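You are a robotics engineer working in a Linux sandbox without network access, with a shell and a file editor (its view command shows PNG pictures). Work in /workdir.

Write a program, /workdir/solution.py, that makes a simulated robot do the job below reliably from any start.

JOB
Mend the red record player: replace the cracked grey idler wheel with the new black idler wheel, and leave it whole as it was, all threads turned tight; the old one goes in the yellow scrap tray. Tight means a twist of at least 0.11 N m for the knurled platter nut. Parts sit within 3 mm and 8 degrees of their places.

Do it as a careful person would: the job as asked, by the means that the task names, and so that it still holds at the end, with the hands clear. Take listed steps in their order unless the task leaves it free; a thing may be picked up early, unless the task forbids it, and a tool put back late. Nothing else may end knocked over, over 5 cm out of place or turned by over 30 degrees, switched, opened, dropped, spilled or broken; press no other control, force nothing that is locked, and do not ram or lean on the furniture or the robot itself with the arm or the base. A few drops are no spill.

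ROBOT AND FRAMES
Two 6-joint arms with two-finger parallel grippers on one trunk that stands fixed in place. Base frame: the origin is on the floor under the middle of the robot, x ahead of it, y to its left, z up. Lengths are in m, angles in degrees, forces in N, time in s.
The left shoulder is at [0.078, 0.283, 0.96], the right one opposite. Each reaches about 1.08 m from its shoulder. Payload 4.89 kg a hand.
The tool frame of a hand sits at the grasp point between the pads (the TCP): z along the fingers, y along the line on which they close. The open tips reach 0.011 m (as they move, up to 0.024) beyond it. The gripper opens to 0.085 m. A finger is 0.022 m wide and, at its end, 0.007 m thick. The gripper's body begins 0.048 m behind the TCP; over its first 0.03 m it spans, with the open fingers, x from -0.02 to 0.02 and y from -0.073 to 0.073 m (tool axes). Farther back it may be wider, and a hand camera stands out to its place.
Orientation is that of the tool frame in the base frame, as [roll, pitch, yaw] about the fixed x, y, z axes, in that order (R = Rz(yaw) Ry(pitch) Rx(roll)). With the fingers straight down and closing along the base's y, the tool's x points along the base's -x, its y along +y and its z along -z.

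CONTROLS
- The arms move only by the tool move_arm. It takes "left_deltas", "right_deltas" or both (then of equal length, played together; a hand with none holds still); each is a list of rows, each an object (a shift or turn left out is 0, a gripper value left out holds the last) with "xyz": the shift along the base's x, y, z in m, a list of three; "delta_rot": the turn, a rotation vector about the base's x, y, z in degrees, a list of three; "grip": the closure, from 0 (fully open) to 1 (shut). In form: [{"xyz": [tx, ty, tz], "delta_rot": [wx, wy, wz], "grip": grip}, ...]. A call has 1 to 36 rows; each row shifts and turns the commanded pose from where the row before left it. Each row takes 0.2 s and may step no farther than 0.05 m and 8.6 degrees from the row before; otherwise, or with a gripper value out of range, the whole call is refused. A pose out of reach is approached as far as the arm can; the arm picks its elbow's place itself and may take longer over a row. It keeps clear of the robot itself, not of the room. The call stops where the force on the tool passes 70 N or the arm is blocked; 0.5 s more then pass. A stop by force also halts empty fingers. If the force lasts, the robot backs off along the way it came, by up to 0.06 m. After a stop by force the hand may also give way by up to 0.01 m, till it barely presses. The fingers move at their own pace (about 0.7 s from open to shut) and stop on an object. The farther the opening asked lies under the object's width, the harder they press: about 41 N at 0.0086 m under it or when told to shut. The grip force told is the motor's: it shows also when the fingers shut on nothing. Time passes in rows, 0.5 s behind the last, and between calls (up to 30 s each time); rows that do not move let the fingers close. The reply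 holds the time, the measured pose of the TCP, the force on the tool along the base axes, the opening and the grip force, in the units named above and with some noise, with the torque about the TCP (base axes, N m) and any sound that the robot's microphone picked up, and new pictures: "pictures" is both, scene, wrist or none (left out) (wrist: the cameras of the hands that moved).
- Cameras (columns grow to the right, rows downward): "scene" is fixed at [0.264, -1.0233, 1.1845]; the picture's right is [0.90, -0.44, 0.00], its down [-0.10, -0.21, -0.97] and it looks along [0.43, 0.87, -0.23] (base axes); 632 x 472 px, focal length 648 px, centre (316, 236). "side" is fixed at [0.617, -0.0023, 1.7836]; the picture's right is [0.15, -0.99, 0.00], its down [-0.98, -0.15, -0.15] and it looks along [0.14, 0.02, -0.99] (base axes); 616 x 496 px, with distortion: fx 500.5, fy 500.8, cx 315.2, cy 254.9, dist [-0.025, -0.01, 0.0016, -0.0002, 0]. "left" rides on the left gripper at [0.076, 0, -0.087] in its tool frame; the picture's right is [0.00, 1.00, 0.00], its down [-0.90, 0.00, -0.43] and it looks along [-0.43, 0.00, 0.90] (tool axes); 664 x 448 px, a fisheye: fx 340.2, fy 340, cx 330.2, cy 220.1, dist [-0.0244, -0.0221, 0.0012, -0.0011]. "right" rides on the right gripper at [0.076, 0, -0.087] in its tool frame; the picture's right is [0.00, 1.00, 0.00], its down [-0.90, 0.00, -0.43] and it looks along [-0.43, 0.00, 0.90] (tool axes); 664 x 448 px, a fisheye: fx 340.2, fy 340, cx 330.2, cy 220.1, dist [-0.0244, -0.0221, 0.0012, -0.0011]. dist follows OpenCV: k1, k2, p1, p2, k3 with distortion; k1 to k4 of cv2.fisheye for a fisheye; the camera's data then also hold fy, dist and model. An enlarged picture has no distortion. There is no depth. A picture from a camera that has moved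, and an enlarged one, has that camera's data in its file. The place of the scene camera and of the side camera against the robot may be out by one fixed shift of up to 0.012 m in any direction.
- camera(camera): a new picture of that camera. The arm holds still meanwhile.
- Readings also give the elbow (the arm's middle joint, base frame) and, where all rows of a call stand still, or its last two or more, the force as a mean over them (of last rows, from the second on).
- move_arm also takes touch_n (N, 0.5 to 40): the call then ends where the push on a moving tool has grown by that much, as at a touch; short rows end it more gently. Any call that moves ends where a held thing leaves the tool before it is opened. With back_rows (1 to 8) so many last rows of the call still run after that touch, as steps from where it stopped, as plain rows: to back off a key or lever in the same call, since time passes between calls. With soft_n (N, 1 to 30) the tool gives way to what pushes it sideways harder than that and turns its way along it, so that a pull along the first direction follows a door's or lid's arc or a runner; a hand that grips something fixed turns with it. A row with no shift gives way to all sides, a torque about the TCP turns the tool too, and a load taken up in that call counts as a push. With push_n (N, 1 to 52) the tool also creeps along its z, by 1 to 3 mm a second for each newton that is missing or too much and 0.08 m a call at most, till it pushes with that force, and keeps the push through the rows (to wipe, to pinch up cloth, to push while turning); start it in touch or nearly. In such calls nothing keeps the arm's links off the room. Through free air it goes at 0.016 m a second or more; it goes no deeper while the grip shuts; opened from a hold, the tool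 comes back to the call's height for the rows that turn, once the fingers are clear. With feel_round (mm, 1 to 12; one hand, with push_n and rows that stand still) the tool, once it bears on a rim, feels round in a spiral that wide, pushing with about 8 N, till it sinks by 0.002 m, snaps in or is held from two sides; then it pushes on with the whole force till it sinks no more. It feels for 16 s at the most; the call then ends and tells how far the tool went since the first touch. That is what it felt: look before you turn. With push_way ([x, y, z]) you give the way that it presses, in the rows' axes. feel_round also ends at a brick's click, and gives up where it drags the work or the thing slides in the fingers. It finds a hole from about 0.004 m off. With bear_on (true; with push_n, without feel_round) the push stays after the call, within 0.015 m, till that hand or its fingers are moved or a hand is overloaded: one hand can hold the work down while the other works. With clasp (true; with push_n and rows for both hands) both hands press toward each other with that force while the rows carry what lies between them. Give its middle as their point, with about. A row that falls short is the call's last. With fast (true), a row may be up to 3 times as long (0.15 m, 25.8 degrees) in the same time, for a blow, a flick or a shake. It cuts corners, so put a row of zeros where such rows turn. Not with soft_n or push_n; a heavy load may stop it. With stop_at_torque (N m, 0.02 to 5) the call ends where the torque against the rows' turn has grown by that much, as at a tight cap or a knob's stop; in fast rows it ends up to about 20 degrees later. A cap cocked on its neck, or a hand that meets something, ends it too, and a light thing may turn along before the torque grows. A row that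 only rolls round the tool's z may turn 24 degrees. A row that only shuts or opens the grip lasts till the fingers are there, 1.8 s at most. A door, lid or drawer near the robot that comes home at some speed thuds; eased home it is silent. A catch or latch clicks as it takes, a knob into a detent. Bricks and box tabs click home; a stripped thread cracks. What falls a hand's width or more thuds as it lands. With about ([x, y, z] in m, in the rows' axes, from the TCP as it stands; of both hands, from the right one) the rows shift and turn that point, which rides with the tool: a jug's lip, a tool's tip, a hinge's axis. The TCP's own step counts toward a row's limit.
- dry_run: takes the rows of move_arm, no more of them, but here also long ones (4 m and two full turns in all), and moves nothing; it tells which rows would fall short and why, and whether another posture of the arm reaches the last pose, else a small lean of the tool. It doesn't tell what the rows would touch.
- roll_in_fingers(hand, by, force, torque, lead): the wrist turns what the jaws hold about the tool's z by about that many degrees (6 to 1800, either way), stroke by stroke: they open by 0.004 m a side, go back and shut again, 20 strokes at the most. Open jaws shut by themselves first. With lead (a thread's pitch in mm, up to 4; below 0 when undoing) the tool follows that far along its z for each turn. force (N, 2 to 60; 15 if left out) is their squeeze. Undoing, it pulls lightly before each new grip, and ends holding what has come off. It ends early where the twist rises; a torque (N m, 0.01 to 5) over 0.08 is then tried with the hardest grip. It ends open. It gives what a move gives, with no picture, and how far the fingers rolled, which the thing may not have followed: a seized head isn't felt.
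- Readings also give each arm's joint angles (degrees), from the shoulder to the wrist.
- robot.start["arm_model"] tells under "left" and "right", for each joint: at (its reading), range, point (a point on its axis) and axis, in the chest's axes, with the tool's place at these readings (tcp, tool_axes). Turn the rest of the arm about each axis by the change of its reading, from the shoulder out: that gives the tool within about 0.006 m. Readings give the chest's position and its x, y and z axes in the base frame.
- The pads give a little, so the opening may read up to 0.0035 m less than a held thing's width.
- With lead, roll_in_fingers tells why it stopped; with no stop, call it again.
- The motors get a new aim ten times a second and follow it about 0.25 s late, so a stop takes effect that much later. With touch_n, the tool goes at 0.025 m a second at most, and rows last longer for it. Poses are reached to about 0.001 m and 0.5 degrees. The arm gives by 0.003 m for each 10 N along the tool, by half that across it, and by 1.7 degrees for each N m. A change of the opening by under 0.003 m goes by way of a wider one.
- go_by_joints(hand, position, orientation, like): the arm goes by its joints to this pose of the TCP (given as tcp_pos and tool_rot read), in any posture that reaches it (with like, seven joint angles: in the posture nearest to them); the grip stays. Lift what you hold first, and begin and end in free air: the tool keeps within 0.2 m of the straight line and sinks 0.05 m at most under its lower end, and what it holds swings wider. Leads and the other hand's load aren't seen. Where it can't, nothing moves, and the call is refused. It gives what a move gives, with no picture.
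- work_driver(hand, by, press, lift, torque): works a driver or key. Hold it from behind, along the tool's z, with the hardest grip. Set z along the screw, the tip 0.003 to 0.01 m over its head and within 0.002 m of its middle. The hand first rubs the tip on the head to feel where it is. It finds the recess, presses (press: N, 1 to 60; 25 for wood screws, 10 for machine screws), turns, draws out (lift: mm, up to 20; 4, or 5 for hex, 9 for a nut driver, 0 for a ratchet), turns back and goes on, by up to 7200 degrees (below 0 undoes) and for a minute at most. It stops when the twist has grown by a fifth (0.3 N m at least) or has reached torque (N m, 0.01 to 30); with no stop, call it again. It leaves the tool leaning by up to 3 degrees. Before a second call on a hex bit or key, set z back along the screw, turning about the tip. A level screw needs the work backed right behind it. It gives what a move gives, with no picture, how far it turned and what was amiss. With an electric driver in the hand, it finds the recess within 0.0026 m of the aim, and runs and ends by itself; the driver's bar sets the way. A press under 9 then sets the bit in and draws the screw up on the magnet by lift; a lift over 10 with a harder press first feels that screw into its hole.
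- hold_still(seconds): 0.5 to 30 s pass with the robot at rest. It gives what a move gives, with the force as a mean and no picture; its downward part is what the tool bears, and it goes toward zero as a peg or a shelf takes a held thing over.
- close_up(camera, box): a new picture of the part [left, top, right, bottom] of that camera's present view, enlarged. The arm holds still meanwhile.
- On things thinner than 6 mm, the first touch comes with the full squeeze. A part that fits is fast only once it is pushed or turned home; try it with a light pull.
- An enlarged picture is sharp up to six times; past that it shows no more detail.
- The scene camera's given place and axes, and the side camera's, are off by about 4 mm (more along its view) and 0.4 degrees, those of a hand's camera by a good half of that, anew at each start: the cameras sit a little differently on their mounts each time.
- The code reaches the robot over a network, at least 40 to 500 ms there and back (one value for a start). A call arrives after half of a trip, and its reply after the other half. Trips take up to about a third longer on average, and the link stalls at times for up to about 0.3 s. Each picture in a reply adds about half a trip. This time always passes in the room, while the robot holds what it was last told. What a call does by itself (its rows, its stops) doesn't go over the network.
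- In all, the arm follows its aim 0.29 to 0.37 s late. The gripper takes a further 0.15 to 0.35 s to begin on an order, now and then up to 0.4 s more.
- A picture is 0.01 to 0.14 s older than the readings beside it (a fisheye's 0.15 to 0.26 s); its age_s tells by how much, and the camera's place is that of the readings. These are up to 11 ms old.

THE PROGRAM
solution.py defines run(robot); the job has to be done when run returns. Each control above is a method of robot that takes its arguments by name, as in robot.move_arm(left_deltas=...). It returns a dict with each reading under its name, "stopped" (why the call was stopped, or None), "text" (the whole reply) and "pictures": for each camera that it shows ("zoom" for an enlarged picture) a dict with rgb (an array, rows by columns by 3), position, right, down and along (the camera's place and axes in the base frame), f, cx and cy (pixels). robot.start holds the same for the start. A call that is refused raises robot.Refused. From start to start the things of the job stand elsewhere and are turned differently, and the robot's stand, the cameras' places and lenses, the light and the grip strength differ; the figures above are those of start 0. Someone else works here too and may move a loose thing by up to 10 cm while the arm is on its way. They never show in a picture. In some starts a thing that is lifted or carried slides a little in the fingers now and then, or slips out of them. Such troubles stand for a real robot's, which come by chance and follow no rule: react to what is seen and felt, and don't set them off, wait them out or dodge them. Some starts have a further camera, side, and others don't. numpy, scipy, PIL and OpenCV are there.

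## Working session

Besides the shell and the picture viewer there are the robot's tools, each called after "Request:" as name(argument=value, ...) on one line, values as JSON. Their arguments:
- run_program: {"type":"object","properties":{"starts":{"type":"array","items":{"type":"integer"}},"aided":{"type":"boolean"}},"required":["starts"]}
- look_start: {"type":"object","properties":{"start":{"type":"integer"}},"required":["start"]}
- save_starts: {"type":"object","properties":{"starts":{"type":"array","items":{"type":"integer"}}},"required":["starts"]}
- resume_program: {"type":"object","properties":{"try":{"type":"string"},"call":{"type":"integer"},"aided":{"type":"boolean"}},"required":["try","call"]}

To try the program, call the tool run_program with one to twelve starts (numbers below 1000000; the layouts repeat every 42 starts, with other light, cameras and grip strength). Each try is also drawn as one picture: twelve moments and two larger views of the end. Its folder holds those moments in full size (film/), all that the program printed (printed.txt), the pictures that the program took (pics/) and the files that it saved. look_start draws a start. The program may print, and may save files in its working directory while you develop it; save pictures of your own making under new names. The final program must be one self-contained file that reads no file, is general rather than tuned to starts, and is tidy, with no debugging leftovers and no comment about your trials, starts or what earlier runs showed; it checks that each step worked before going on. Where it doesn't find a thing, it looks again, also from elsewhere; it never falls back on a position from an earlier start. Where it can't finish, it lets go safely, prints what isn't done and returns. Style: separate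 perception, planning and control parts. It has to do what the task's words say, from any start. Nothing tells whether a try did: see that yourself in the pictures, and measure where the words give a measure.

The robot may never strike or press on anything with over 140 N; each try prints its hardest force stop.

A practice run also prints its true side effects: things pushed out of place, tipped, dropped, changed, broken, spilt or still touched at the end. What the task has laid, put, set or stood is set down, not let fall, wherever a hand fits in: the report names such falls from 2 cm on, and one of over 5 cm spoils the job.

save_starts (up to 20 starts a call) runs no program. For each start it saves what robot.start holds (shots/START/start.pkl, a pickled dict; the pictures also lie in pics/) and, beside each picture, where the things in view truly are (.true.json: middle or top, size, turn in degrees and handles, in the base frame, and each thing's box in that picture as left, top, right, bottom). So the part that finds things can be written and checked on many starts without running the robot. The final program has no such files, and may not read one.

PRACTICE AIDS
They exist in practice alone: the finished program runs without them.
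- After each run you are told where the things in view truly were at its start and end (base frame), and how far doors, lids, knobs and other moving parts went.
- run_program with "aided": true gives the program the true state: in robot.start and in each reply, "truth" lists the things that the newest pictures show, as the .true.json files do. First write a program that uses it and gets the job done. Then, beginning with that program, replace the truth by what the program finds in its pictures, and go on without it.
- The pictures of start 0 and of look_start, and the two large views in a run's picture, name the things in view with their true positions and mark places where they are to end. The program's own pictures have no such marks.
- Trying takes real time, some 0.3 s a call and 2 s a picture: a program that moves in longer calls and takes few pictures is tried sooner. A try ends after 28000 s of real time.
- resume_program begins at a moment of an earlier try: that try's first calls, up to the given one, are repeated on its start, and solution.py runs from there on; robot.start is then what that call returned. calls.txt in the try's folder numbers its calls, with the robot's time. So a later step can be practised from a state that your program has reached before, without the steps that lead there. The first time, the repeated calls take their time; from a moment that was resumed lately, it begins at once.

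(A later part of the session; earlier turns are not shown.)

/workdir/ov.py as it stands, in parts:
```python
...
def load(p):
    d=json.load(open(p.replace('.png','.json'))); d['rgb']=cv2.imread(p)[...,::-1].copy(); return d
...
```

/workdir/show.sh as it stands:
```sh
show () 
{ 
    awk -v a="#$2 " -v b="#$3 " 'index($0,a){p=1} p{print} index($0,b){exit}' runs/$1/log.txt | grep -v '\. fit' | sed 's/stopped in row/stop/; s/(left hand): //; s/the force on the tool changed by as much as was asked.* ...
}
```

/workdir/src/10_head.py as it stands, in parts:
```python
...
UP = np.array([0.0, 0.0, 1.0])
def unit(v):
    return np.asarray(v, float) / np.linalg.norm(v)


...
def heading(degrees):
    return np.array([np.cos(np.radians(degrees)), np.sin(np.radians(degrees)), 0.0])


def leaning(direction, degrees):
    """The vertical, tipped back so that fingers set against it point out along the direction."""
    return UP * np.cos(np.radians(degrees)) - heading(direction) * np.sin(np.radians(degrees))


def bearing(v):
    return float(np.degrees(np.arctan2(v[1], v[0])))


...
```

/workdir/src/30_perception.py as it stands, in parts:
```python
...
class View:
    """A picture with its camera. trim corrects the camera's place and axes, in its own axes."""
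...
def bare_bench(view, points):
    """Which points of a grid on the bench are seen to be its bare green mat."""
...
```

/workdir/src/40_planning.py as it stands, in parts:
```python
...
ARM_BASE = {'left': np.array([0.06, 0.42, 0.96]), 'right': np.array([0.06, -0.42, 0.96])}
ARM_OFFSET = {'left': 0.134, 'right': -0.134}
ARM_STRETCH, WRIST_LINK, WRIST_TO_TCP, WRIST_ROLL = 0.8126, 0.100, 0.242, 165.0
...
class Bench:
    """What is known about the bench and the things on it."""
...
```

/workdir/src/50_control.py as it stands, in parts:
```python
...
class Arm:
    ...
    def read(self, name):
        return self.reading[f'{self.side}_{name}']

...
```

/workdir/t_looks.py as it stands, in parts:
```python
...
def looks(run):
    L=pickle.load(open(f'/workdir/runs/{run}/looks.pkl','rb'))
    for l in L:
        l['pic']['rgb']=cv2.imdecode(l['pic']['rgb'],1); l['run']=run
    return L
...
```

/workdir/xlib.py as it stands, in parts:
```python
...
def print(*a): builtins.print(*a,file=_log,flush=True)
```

```bash
cd /workdir; . ./show.sh; grep -n "HARNESS\|TROUBLE" runs/025_start0/log.txt runs/025_start5/log.txt | cut -c1-150; awk '/HARNESS FLIP platter nut/{p=1} p{print} /HARNESS END/{if(p)exit}' runs/025_start0/log.txt | grep -v '\. fit' | cut -c1-170 | head -120
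```

```text
runs/025_start0/log.txt:89:HARNESS FLIP black idler wheel
runs/025_start0/log.txt:172:HARNESS END
runs/025_start0/log.txt:236:HARNESS FLIP platter nut
runs/025_start0/log.txt:262: !! TROUBLE the left arm was stopped on its way @call 144
runs/025_start0/log.txt:272:HARNESS FLIP platter nut
runs/025_start0/log.txt:356:HARNESS END
runs/025_start0/log.txt:406:HARNESS FLIP idler cap
runs/025_start0/log.txt:490:HARNESS END
runs/025_start5/log.txt:77:   !! TROUBLE the black idler wheel is not where it was @call 26
runs/025_start5/log.txt:118:HARNESS FLIP black idler wheel
runs/025_start5/log.txt:203:HARNESS END
runs/025_start5/log.txt:267:HARNESS FLIP platter nut
runs/025_start5/log.txt:300: !! TROUBLE the platter nut could not be turned over @call 157
runs/025_start5/log.txt:303:HARNESS FLIP platter nut
runs/025_start5/log.txt:314:   !! TROUBLE the platter nut is not where it was @call 160
runs/025_start5/log.txt:317:HARNESS FLIP platter nut
runs/025_start5/log.txt:759:   !! TROUBLE the platter nut is not in sight @call 228
runs/025_start5/log.txt:761:HARNESS FLIP platter nut
runs/025_start5/log.txt:1202:   !! TROUBLE the platter nut is not in sight @call 294
runs/025_start5/log.txt:1204:HARNESS FLIP platter nut
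runs/025_start5/log.txt:1644:   !! TROUBLE the platter nut is not in sight @call 360
runs/025_start5/log.txt:1646:HARNESS FLIP platter nut
runs/025_start5/log.txt:2087:   !! TROUBLE the platter nut is not in sight @call 426
HARNESS FLIP platter nut
> take platter nut
 > bring_within_reach platter nut
 > pick left platter nut .
  > approach left platter nut .
   #132 t326 l 4  F[690.1 107.  792.1] y42 t0 f [0.8, -0.4, 0.3] tz 0.0 gap 38.9  
   > look_closely left platter nut P[689.6 107.3 742.8] t0.0
    #133 close_up {'camera': 'left', 'box': [274, 186, 390, 303]}
       T knurled platter nut [0.689, 0.107, 0.736] [0.73, 0.743]
    = follow_part P[687.8 105.6 742.8] t0.2
   = look_closely P[687.8 105.6 742.8] t0.0
   #134 t328 l 4  F[687.8 105.8 770.9] y42 t0 f [-0.1, -0.3, 0.4] tz -0.02 gap 38.9  
   #135 t330 l 6 {'touch_n': 4.0} F[687.8 105.6 757.4] y42 t0 f [-0.2, 0.0, -0.1] tz -0.02 gap 38.9  
  = approach P[687.8 105.6 742.8] t0.0
  #136 t332 l 2  F[687.8 105.6 757.6] y42 t0 f [-0.2, -0.4, -0.5] tz 0.01 gap 25.6  
> turn_over
 > set_down left F[762.  408.  757.6] y42 t0
  #137 t338 l 24  F[761.9 408.1 769.1] y42 t0 f [-0.5, 0.3, 0.1] tz 0.0 gap 25.6  
  #138 t340 l 12 {'touch_n': 3.0} F[762.3 408.7 757.7] y42 t0 f [-0.1, 0.1, 0.3] tz 0.01 gap 25.6 stopped in row 10 (left hand): the force on the tool changed by as much 
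  #139 t342 l 1  F[762.2 408.7 757.7] y42 t0 f [-0.6, 0.2, 0.2] tz 0.01 gap 40.2  
  #140 t343 l 2  F[761.3 407.9 792.7] y42 t0 f [0.4, 0.8, -0.2] tz -0.03 gap 40.2  
 #141 t346 l 10  F[756.7 400.4 776.7] y54 t35 f [0.4, 0.4, 0.3] tz -0.01 gap 40.2  
 #142 t349 l 8 {'touch_n': 4.0} F[757.9 401.  760.2] y54 t35 f [-0.6, 0.2, 0.2] tz -0.02 gap 40.2 stopped in row 8 (left hand): the force on the tool changed by as much a
 #143 t350 l 2  F[757.9 400.9 760.5] y54 t35 f [-0.1, -0.5, 0.4] tz 0.01 gap 25.7  
 #144 t356 l 22  F[766.1 414.1 767.6] y54 t56 f [0.0, -0.2, 0.4] tz -0.02 gap 25.7 stopped in row 22 (left hand): the arm was blocked (forearm on something outside); the 
 !! TROUBLE the left arm was stopped on its way @call 144
> free_hands
 #145 t359 l 8 {'touch_n': 12.0} F[767.  413.9 783.9] y54 t56 f [-0.4, -0.1, -1.0] tz 0.02 gap 25.7  stops so far: 1
 > park left
  > set_down left F[791.9 450.5 760.5] y42 t35
   #146 t364 l 22  F[791.5 449.7 772. ] y42 t35 f [-0.3, 0.1, -1.0] tz 0.0 gap 25.7  stops so far: 1
   #147 t367 l 12 {'touch_n': 3.0} F[792.1 449.8 760.5] y42 t35 f [0.2, 0.8, 0.3] tz 0.0 gap 25.7 stopped in row 11 (left hand): the force on the tool changed by as much 
   #148 t369 l 1  F[792.1 449.8 760.4] y42 t35 f [-0.8, 0.1, 0.3] tz 0.0 gap 39.7  stops so far: 1
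   #149 t370 l 2  F[791.7 450.  794.6] y42 t35 f [-0.7, -0.2, -0.2] tz 0.03 gap 39.7  stops so far: 1
 #150 t371 l 2  F[791.6 450.  815.7] y42 t35 f [-0.7, -1.3, -0.1] tz -0.03 gap 39.7  stops so far: 1
HARNESS FLIP platter nut
> take platter nut
 > bring_within_reach platter nut
 > pick left platter nut .
  > approach left platter nut .
   #151 t374 l 10  F[798.3 455.6 792.1] y42 t0 f [-0.7, -0.6, 0.3] tz -0.02 gap 39.7  stops so far: 1
   > look_closely left platter nut P[798.2 455.3 742.8] t0.0
    #152 close_up {'camera': 'left', 'box': [272, 186, 389, 302]}
       T knurled platter nut [0.8, 0.457, 0.736] [0.73, 0.743]
    = follow_part P[799.  456.5 742. ] t0.7
   = look_closely P[798.7 456.2 742.8] t0.0
   #153 t376 l 4  F[798.4 455.6 771.7] y42 t0 f [-0.4, 0.1, 0.8] tz 0.01 gap 39.7  stops so far: 1
   #154 t378 l 6 {'touch_n': 4.0} F[798.1 456.2 756.9] y42 t0 f [0.3, 0.0, 0.5] tz 0.0 gap 39.7  stops so far: 1
  = approach P[798.7 456.2 742.8] t0.0
  #155 t380 l 2  F[798.  456.3 756.7] y42 t0 f [0.3, 0.2, -0.1] tz -0.01 gap 26.3  stops so far: 1
> turn_over
 > set_down left F[797.7 455.7 756.7] y42 t0
  #156 t382 l 6  F[797.7 455.3 769.1] y42 t0 f [-0.1, 0.3, 0.1] tz 0.01 gap 26.3  stops so far: 1
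  #157 t385 l 12 {'touch_n': 3.0} F[798.  455.4 756.7] y42 t0 f [0.3, -0.3, 0.4] tz -0.01 gap 26.3 stopped in row 10 (left hand): the force on the tool changed by as much
  #158 t387 l 1  F[798.  455.4 756.6] y42 t0 f [0.7, -1.0, 0.5] tz 0.04 gap 40.8  stops so far: 1
  #159 t388 l 2  F[798.2 455.  791.8] y42 t0 f [1.1, -0.2, -0.1] tz 0.04 gap 40.8  stops so far: 1
 #160 t392 l 17  F[804.5 449.9 776.2] y128 t35 f [0.4, -0.3, 0.4] tz 0.0 gap 40.8  stops so far: 1
 #161 t395 l 8 {'touch_n': 4.0} F[804.4 449.7 756.2] y128 t35 f [0.5, 1.8, 0.3] tz -0.01 gap 40.8  stops so far: 1
 #162 t396 l 2  F[804.4 449.7 756.2] y128 t35 f [0.3, 0.3, -0.3] tz 0.01 gap 25.7  stops so far: 1
 #163 t402 l 25  F[784.8 472.1 757.7] y128 t55 f [-0.4, -0.4, -0.8] tz -0.01 gap 25.7  stops so far: 1
 #164 t404 l 6 {'touch_n': 3.0} F[785.  472.4 752.6] y128 t55 f [0.8, 0.0, 1.8] tz -0.01 gap 25.0 stopped in row 5 (left hand): the force on the tool changed by as much a
 #165 t406 l 1  F[785.  472.4 752.6] y128 t55 f [-0.5, 0.3, 0.0] tz 0.01 gap 39.2  stops so far: 1
 #166 t407 l 2  F[786.1 472.  787.9] y128 t55 f [0.2, -0.1, 0.1] tz -0.02 gap 39.2  stops so far: 1
 #167 t411 l 18  F[807.3 443.2 778.2] y128 t35 f [-0.2, 0.3, -0.1] tz 0.01 gap 39.2  stops so far: 1
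 #168 t414 l 8 {'touch_n': 4.0} F[806.7 444.3 758.3] y128 t35 f [-0.4, 0.0, -0.3] tz 0.01 gap 39.2  stops so far: 1
 #169 t415 l 2  F[806.7 444.3 758.5] y128 t35 f [0.1, 0.1, 0.4] tz 0.01 gap 26.2  stops so far: 1
 #170 t421 l 25  F[788.4 469.  756.9] y128 t55 f [0.3, 0.3, -0.1] tz 0.02 gap 26.2  stops so far: 1
 #171 t423 l 6 {'touch_n': 3.0} F[788.6 469.  753.4] y128 t55 f [0.4, 0.1, 0.4] tz 0.03 gap 26.2 stopped in row 6 (left hand): the force on the tool changed by as much as
 #172 t425 l 1  F[788.6 468.9 753.4] y128 t55 f [-0.2, 0.2, 0.7] tz -0.01 gap 40.7  stops so far: 1
 #173 t426 l 2  F[788.3 468.2 788.9] y128 t55 f [0.3, -0.5, 0.6] tz -0.01 gap 40.7  stops so far: 1
#174 t431 l 23  F[842.8 457.8 813.3] y3 t0 f [-0.1, -0.1, 0.1] tz 0.02 gap 40.7  stops so far: 1
#175 close_up {'camera': 'left', 'box': [246, 54, 416, 223]}
   T knurled platter nut [0.799, 0.456, 0.736] [0.73, 0.743]
> take platter nut
 > bring_within_reach platter nut
 > pick left platter nut .
  > approach left platter nut .
   #176 t435 l 11  F[798.3 456.  792.9] y42 t0 f [0.6, -1.3, 0.1] tz 0.0 gap 40.7  stops so far: 1
   > look_closely left platter nut P[798.3 455.7 742.8] t0.0
    #177 close_up {'camera': 'left', 'box': [272, 185, 388, 301]}
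       T knurled platter nut [0.799, 0.456, 0.736] [0.73, 0.743]
    = follow_part P[796.8 454.8 741.5] t3.8
   = look_closely P[796.3 454.4 742.8] t0.0
   #178 t437 l 4  F[796.1 453.6 770.3] y42 t0 f [0.8, 0.2, -0.9] tz -0.03 gap 40.7  stops so far: 1
   #179 t439 l 6 {'touch_n': 4.0} F[796.7 453.8 756.4] y42 t0 f [-0.3, 0.0, 0.4] tz -0.01 gap 40.7  stops so far: 1
  = approach P[796.3 454.4 742.8] t0.0
  #180 t441 l 2  F[796.7 453.9 756.6] y42 t0 f [-0.4, 0.6, 1.1] tz -0.01 gap 24.9  stops so far: 1
#181 t443 l 4  F[796.5 453.5 787.2] y42 t0 f [-0.1, 0.1, -0.7] tz -0.01 gap 24.9  stops so far: 1
> check_hold left
 #182 close_up {'camera': 'left', 'box': [264, 225, 397, 358]}
    T knurled platter nut [0.799, 0.456, 0.767] [0.76, 0.773]
 = find_held_part P[799.3 456.5 767.7] t0.1
> turn_over
 > set_down left F[795.3 453.  762.3] y42 t0
  #183 t445 l 4  F[795. 453. 774.] y42 t0 f [-0.7, -0.2, 0.5] tz -0.03 gap 24.9  stops so far: 1
  #184 t449 l 12 {'touch_n': 3.0} F[795.1 453.1 756.6] y42 t0 f [-0.1, 0.2, 0.2] tz 0.02 gap 24.9 stopped in row 12 (left hand): the force on the tool changed by as much 
  #185 t450 l 1  F[795.1 453.1 756.6] y42 t0 f [0.7, 0.5, -1.2] tz -0.01 gap 38.9  stops so far: 1
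  #186 t451 l 2  F[794.2 454.1 792.6] y42 t0 f [0.5, -0.1, 0.3] tz -0.01 gap 38.9  stops so far: 1
 #187 t456 l 17  F[803.9 447.9 776.8] y128 t35 f [0.0, 0.0, 0.4] tz 0.01 gap 38.9  stops so far: 1
 #188 t458 l 8 {'touch_n': 4.0} F[803.9 448.4 757.3] y128 t35 f [-0.4, -0.1, -0.9] tz 0.01 gap 38.9  stops so far: 1
 #189 t460 l 2  F[804.  448.3 757.4] y128 t35 f [-0.1, 0.2, 0.3] tz 0.02 gap 26.4  stops so far: 1
 #190 t465 l 22  F[784.9 471.6 757.7] y128 t55 f [0.1, -0.6, -1.1] tz 0.0 gap 26.4  stops so far: 1
 #191 t467 l 6 {'touch_n': 3.0} F[785.8 471.7 752.7] y128 t55 f [1.0, 0.8, 0.2] tz 0.01 gap 26.4 stopped in row 5 (left hand): the force on the tool changed by as much as
 #192 t468 l 1  F[785.8 471.7 752.7] y128 t55 f [-1.0, 0.1, -0.1] tz 0.02 gap 40.4  stops so far: 1
 #193 t470 l 2  F[785.8 471.8 787.9] y128 t55 f [-0.5, 0.2, 0.0] tz -0.02 gap 40.4  stops so far: 1
 #194 t474 l 18  F[807.9 443.6 778.2] y128 t35 f [-0.1, 0.7, -0.4] tz 0.0 gap 40.4  stops so far: 1
 #195 t476 l 8 {'touch_n': 4.0} F[807.5 443.  757.9] y128 t35 f [0.8, -0.3, -0.6] tz 0.0 gap 40.4  stops so far: 1
 #196 t478 l 2  F[807.5 442.9 758.2] y128 t35 f [0.4, -0.5, 0.2] tz -0.02 gap 25.9  stops so far: 1
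 #197 t484 l 25  F[788.5 469.  758.2] y128 t55 f [-0.3, -0.1, -0.2] tz -0.01 gap 25.9  stops so far: 1
 #198 t486 l 6 {'touch_n': 3.0} F[788.7 468.9 752.8] y128 t55 f [0.0, 1.1, -0.6] tz -0.02 gap 25.9 stopped in row 6 (left hand): the force on the tool changed by as much 
 #199 t488 l 1  F[788.7 468.8 752.8] y128 t55 f [-0.3, -0.2, -0.4] tz -0.02 gap 39.6  stops so far: 1
 #200 t489 l 2  F[788.6 468.4 788. ] y128 t55 f [0.1, 1.3, -0.6] tz -0.03 gap 39.6  stops so far: 1
HARNESS END
```

```bash
cd /workdir && sed -n 267,316p runs/025_start5/log.txt | grep -v '\. fit' | cut -c1-150; grep -h "#144 " runs/025_start0/log.txt | cut -c1-400; grep -n "close_up\|HARNESS" runs/025_start0/log.txt | sed -n 8,40p | cut -c1-80; ls runs/025_start0/pics | head -80 | tr '\n' ' '
```

```text
HARNESS FLIP platter nut
> take platter nut
 > bring_within_reach platter nut
 > pick left platter nut .
  > approach left platter nut .
   #138 t309 l 4  F[665.1 154.2 791.1] y11 t0 f [0.5, 1.0, -0.4] tz 0.0 gap 38.7  
   > look_closely left platter nut P[665.8 154.3 742.5] t0.0
    #139 close_up {'camera': 'left', 'box': [271, 182, 389, 299]}
       T knurled platter nut [0.667, 0.154, 0.736] [0.73, 0.743]
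    = follow_part P[668.1 154.4 742.7] t1.2
   = look_closely P[668.2 154.4 742.5] t0.0
   #140 t311 l 4  F[668.4 155.5 770.7] y11 t0 f [-1.1, 0.3, 0.3] tz 0.02 gap 38.7  
   #141 t313 l 6 {'touch_n': 4.0} F[668.9 153.8 756.4] y11 t0 f [-0.8, 0.2, -0.5] tz -0.01 gap 38.7  
  = approach P[668.2 154.4 742.5] t0.0
  #142 t315 l 2  F[668.9 153.9 756.5] y11 t0 f [-0.6, 0.6, 0.0] tz -0.03 gap 25.2  
> turn_over
 > set_down left F[678.6 336.1 756.5] y11 t0
  #143 t319 l 19  F[678.2 336.  770. ] y11 t0 f [0.4, -0.2, -0.2] tz 0.01 gap 25.2  
  #144 t322 l 12 {'touch_n': 3.0} F[678.3 335.8 756.6] y11 t0 f [0.5, 0.4, 0.4] tz -0.01 gap 25.2 stopped in row 10 (left hand): the force on the tool
  #145 t323 l 1  F[678.2 335.8 756.6] y11 t0 f [-0.1, -0.1, 0.1] tz -0.01 gap 38.6  
  #146 t324 l 2  F[679.8 337.3 792.4] y11 t0 f [0.3, -0.4, -0.2] tz -0.03 gap 38.6  
 #147 t328 l 16  F[675.2 327.1 775.8] y82 t35 f [-0.6, -0.3, -0.2] tz 0.02 gap 38.6  
 #148 t331 l 8 {'touch_n': 4.0} F[676.1 327.9 755.5] y82 t35 f [-0.3, 0.1, -0.4] tz -0.04 gap 38.6  
 #149 t333 l 2  F[676.1 327.8 755.8] y82 t35 f [0.0, -0.3, 1.4] tz -0.03 gap 24.8  
 #150 t339 l 25  F[679.9 357.8 757.1] y82 t55 f [0.3, 1.1, -0.6] tz 0.0 gap 24.8  
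 #151 t340 l 6 {'touch_n': 3.0} F[681.3 356.4 752.8] y82 t55 f [0.0, -0.4, 0.2] tz -0.03 gap 24.8 stopped in row 6 (left hand): the force on the tool 
 #152 t342 l 1  F[681.3 356.4 752.8] y82 t55 f [0.1, -0.9, 1.1] tz 0.0 gap 38.9  
 #153 t343 l 2  F[681.6 357.4 786.4] y82 t55 f [-0.4, -0.1, 0.1] tz 0.03 gap 38.9  
 #154 t348 l 20  F[676.  319.  778.6] y82 t35 f [-0.2, 0.4, -0.3] tz -0.05 gap 38.9  
 #155 t350 l 8 {'touch_n': 4.0} F[676.8 319.8 761.7] y82 t35 f [0.3, 0.3, 1.2] tz 0.01 gap 38.9 stopped in row 8 (left hand): the force on the tool ch
 #156 t352 l 2  F[676.8 319.8 761.7] y82 t35 f [-0.4, 0.3, 0.1] tz 0.01 gap 0.0  
 #157 t353 l 1  F[676.8 319.8 761.8] y82 t35 f [-0.3, 0.4, -0.1] tz 0.02 gap 40.0  
 !! TROUBLE the platter nut could not be turned over @call 157
> free_hands
 #158 t355 l 2  F[675.2 319.9 780.9] y82 t35 f [-0.1, -0.3, 1.3] tz 0.0 gap 40.0  
HARNESS FLIP platter nut
> take platter nut
 > bring_within_reach platter nut
 > pick left platter nut .
  > approach left platter nut .
   #159 t359 l 18  F[677.  335.6 791.8] y11 t0 f [0.3, -0.8, 0.1] tz 0.01 gap 40.0  
   > look_closely left platter nut P[677.7 335.7 742.5] t0.0
    #160 close_up {'camera': 'left', 'box': [271, 182, 388, 299]}
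       T knurled platter nut [0.677, 0.351, 0.742] [0.725, 0.76]
    = follow_part None
   !! TROUBLE the platter nut is not where it was @call 160
> free_hands
 #161 t360 l 2  F[679.  335.6 810.5] y11 t0 f [0.6, 0.0, 0.3] tz 0.03 gap 40.0  
 #144 t356 l 22  F[766.1 414.1 767.6] y54 t56 f [0.0, -0.2, 0.4] tz -0.02 gap 25.7 stopped in row 22 (left hand): the arm was blocked (forearm on something outside); the com the left forearm leant on something, up to 31 N | stops so far: 1
89:HARNESS FLIP black idler wheel
97:    #36 close_up {'camera': 'left', 'box': [254, 166, 410, 322]}
127:#59 close_up {'camera': 'left', 'box': [246, 54, 417, 225]}
134:    #61 close_up {'camera': 'left', 'box': [253, 166, 410, 323]}
144: #66 close_up {'camera': 'left', 'box': [240, 200, 422, 383]}
172:HARNESS END
180:     #86 close_up {'camera': 'left', 'box': [272, 190, 389, 307]}
236:HARNESS FLIP platter nut
243:    #133 close_up {'camera': 'left', 'box': [274, 186, 390, 303]}
272:HARNESS FLIP platter nut
279:    #152 close_up {'camera': 'left', 'box': [272, 186, 389, 302]}
309:#175 close_up {'camera': 'left', 'box': [246, 54, 416, 223]}
317:    #177 close_up {'camera': 'left', 'box': [272, 185, 388, 301]}
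328: #182 close_up {'camera': 'left', 'box': [264, 225, 397, 358]}
356:HARNESS END
364:     #202 close_up {'camera': 'left', 'box': [255, 176, 400, 321]}
388:     #212 close_up {'camera': 'left', 'box': [284, 194, 378, 289]}
406:HARNESS FLIP idler cap
413:    #222 close_up {'camera': 'left', 'box': [285, 195, 379, 290]}
443:#245 close_up {'camera': 'left', 'box': [246, 54, 416, 223]}
451:    #247 close_up {'camera': 'left', 'box': [284, 196, 378, 290]}
462: #252 close_up {'camera': 'left', 'box': [278, 233, 383, 338]}
490:HARNESS END
498:     #272 close_up {'camera': 'left', 'box': [253, 167, 409, 323]}
525:  #285 close_up {'camera': 'left', 'box': [279, 87, 381, 189]}
537:     #287 close_up {'camera': 'left', 'box': [253, 164, 410, 321]}
549:   #292 close_up {'camera': 'left', 'box': [239, 198, 422, 381]}
564:   #298 close_up {'camera': 'left', 'box': [252, 164, 409, 321]}
576:     #300 close_up {'camera': 'left', 'box': [285, 196, 380, 291]}
588:   #305 close_up {'camera': 'left', 'box': [278, 234, 384, 340]}
605:   #311 close_up {'camera': 'left', 'box': [285, 194, 380, 289]}
618:     #313 close_up {'camera': 'left', 'box': [255, 174, 400, 319]}
630:   #318 close_up {'camera': 'left', 'box': [247, 212, 415, 380]}
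000_left.json 000_left.png 000_right.json 000_right.png 000_scene.json 000_scene.png 000_side.json 000_side.png 002_right.json 002_right.png 003_zoom.json 003_zoom.png 008_right.json 008_right.png 010_left.json 010_left.png 014_left.json 014_left.png 017_zoom.json 017_zoom.png 022_zoom.json 022_zoom.png 024_zoom.json 024_zoom.png 027_zoom.json 027_zoom.png 031_zoom.json 031_zoom.png 035_zoom.json 035_zoom.png 049_zoom.json 049_zoom.png 080_zoom.json 080_zoom.png 082_zoom.json 082_zoom.png 088_zoom.json 088_zoom.png 113_zoom.json 113_zoom.png 168_zoom.json 168_zoom.png 189_zoom.json 189_zoom.png 215_zoom.json 215_zoom.png 217_zoom.json 217_zoom.png 222_zoom.json 222_zoom.png 244_zoom.json 244_zoom.png 255_zoom.json 255_zoom.png 265_zoom.json 265_zoom.png 290_zoom.json 290_zoom.png 293_zoom.json 293_zoom.png 298_zoom.json 298_zoom.png 319_zoom.json 319_zoom.png 326_left.json 326_left.png 332_left.json 332_left.png 333_zoom.json 333_zoom.png 335_zoom.json 335_zoom.png 340_zoom.json 340_zoom.png 347_zoom.json 347_zoom.png 349_zoom.json 349_zoom.png 354_zoom.json 354_zoom.png 
```

```bash
cd /workdir && python - <<'EOF'
import cv2,numpy as np,glob
fs=['080','082','088','215','217','222','290','293','298']
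ims=[cv2.resize(cv2.imread('runs/025_start0/pics/%s_zoom.png'%f),(400,400),interpolation=cv2.INTER_AREA) for f in fs]
z=sorted(glob.glob('runs/025_start5/pics/*_zoom.png'))
import pickle
L=pickle.load(open('runs/025_start5/looks.pkl','rb'))
l=[l for l in L if l['call']==160][-1]
ims.append(cv2.resize(cv2.imdecode(l['pic']['rgb'],1)[...,::-1],(400,400),interpolation=cv2.INTER_AREA))
cv2.imwrite('m.png',np.vstack([np.hstack(ims[:5]),np.hstack(ims[5:])]))
EOF
```

```text
(no output)
```

View /workdir/m.png

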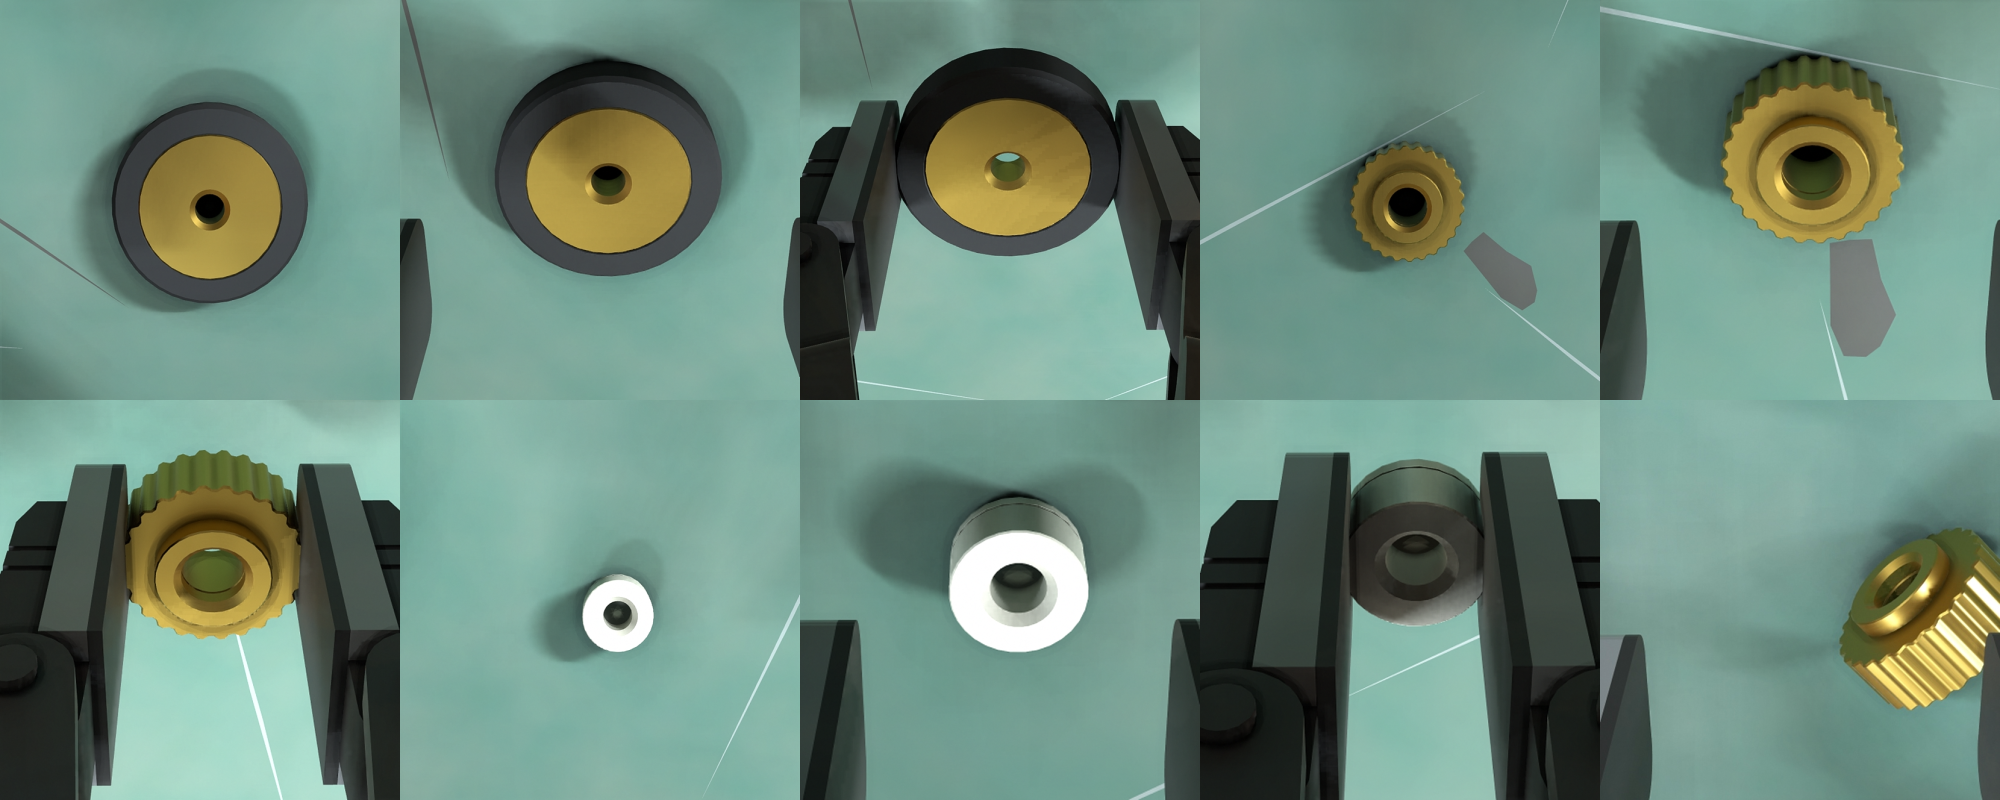

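```bash
cd /workdir && python - <<'EOF'
import cv2,numpy as np
a=cv2.imread('runs/025_start0/pics/000_scene.png'); b=cv2.imread('runs/025_start0/pics/000_side.png')
h=700
cv2.imwrite('m.png',np.hstack([cv2.resize(x,(int(x.shape[1]*h/x.shape[0]),h)) for x in (a,b)]))
EOF
ls runs/025_start0/film; sed -n 140,146p runs/025_start0/calls.txt
```

```text
00_0s.png
01_38s.png
02_61s.png
03_99s.png
04_156s.png
05_221s.png
06_276s.png
07_385s.png
08_541s.png
09_708s.png
10_790s.png
11_907s.png
140 343.3 s move_arm
141 346.1 s move_arm
142 348.7 s move_arm
143 350.3 s move_arm
144 356.5 s move_arm
145 358.9 s move_arm
146 364.3 s move_arm
```

View /workdir/m.png

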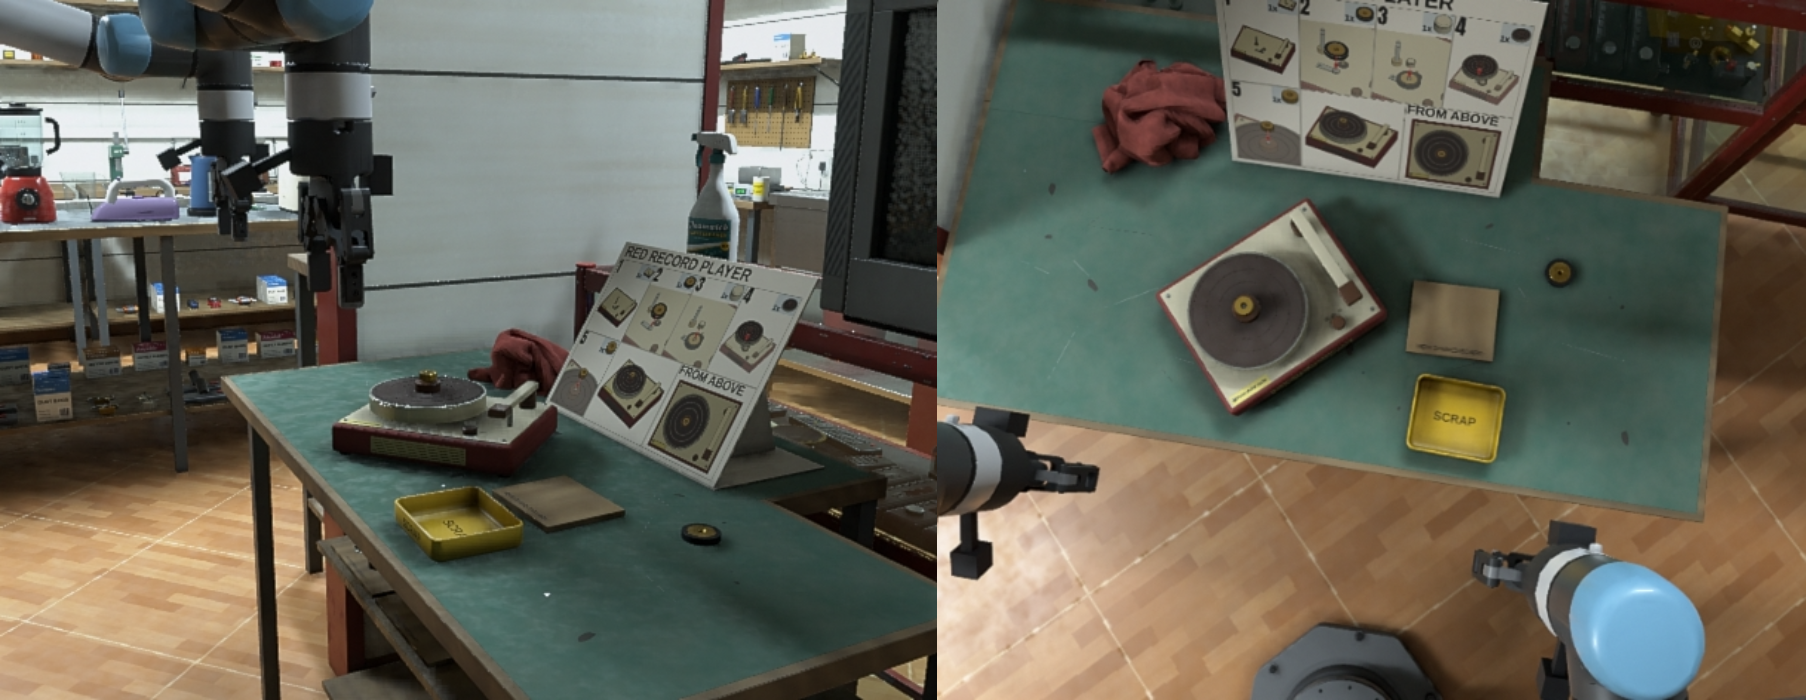

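```bash
cd /workdir && cat > t_wrist.py <<'EOF'
import glob,re,json
for f in sorted(glob.glob('/workdir/src/*.py')): exec(open(f).read())
np.set_printoptions(precision=3,suppress=True,linewidth=200)
def wrist1(side,pos,axis):
    wrist = pos + WRIST_TO_TCP * axis - ARM_BASE[side]
    radial = np.sqrt(max(wrist[:2] @ wrist[:2] - ARM_OFFSET[side] ** 2, 0.01))
    plane = bearing(wrist) + np.degrees(np.arctan2(ARM_OFFSET[side], radial))
    link = unit(np.cross(heading(plane + 90), axis))
    return ARM_BASE[side]+radial * heading(plane) + wrist[2] * UP - WRIST_LINK * link
print('hit',wrist1('left',np.array([.766,.414,.7676]),leaning(54,-56)), 'wrist2', np.array([.766,.414,.7676])+WRIST_TO_TCP*leaning(54,-56))
print('ok ',wrist1('left',np.array([.785,.472,.753]),leaning(128,-55)))
for d in sorted(glob.glob('runs/02[123]_*')):
    best=[]
    for m in re.finditer(r'#\d+ t\d+ l .*?F\[\s*(\S+)\s+(\S+)\s+(\S+?)\s*\] y(\S+) t(\d+)',open(d+'/log.txt').read()):
        p=np.array([float(x) for x in m.groups()[:3]])/1000
        if p[0]>0.6: best.append(wrist1('left',p,UP))
    best=np.array(best); i=np.argmax(best[:,1]+0.3*best[:,0]-0.3*(best[:,2]-1))
    b=Bench()
    for f in sorted(glob.glob(d+'/pics/0[01]*_left.json')):
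        j=json.load(open(f)); j['rgb']=cv2.imread(f[:-4]+'png')[...,::-1]; b.bare|=bare_bench(View(j),b.grid)
    s=cv2.morphologyEx(b.bare.astype(np.uint8), cv2.MORPH_OPEN, np.ones((9,9), np.uint8))>0
    print(d[5:],best[i],'bench end y %.2f'%np.percentile(b.grid[s][:,1],99.5))
EOF
python t_wrist.py
```

```text
hit [0.779 0.681 0.98 ] wrist2 [0.884 0.576 0.903]
ok  [0.509 0.692 0.875]
021_start0 [0.651 0.616 1.219] bench end y 0.71
021_start10 [0.65  0.616 1.22 ] bench end y 0.66
021_start18 [0.652 0.617 1.22 ] bench end y 0.60
021_start21 [0.653 0.673 1.019] bench end y 0.80
021_start27 [0.793 0.66  1.019] bench end y 0.76
021_start30 [0.773 0.548 1.02 ] bench end y 0.71
021_start5 [0.652 0.616 1.219] bench end y 0.66
021_start6 [0.653 0.617 1.218] bench end y 0.66
022_start1 [0.801 0.599 1.019] bench end y 0.80
022_start11 [0.653 0.617 1.219] bench end y 0.70
022_start12 [0.653 0.616 1.219] bench end y 0.61
022_start13 [0.653 0.618 1.218] bench end y 0.70
022_start14 [0.652 0.617 1.218] bench end y 0.76
022_start15 [0.827 0.517 1.02 ] bench end y 0.66
022_start17 [0.653 0.617 1.219] bench end y 0.70
022_start3 [0.652 0.616 1.218] bench end y 0.71
022_start4 [0.652 0.617 1.218] bench end y 0.66
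022_start7 [0.806 0.568 1.02 ] bench end y 0.70
022_start8 [0.653 0.618 1.218] bench end y 0.70
022_start9 [0.652 0.618 1.219] bench end y 0.66
023_start19 [0.823 0.537 1.02 ] bench end y 0.66
023_start20 [0.802 0.516 1.02 ] bench end y 0.71
023_start22 [0.707 0.599 1.019] bench end y 0.70
023_start23 [0.652 0.616 1.218] bench end y 0.61
023_start24 [0.652 0.618 1.219] bench end y 0.71
023_start25 [0.656 0.573 1.02 ] bench end y 0.80
023_start26 [0.652 0.616 1.217] bench end y 0.71
023_start28 [0.653 0.618 1.219] bench end y 0.66
023_start29 [0.693 0.554 1.02 ] bench end y 0.70
023_start31 [0.652 0.617 1.218] bench end y 0.66
023_start44 [0.652 0.617 1.218] bench end y 0.61
023_start58 [0.733 0.565 1.019] bench end y 0.71
```

```bash
cd /workdir && python - <<'EOF'
import cv2,numpy as np,glob
ims=[]
for s in range(32):
    f=glob.glob('shots/%d/pics/*scene.png'%s)
    if not f: continue
    a=cv2.resize(cv2.imread(f[0]),(316,236),interpolation=cv2.INTER_AREA); cv2.putText(a,str(s),(4,20),0,0.7,(0,255,255),2); ims.append(a)
ims=ims[:30]
cv2.imwrite('m.png',np.vstack([np.hstack(ims[i:i+6]) for i in range(0,30,6)]))
EOF
```

```text
(no output)
```

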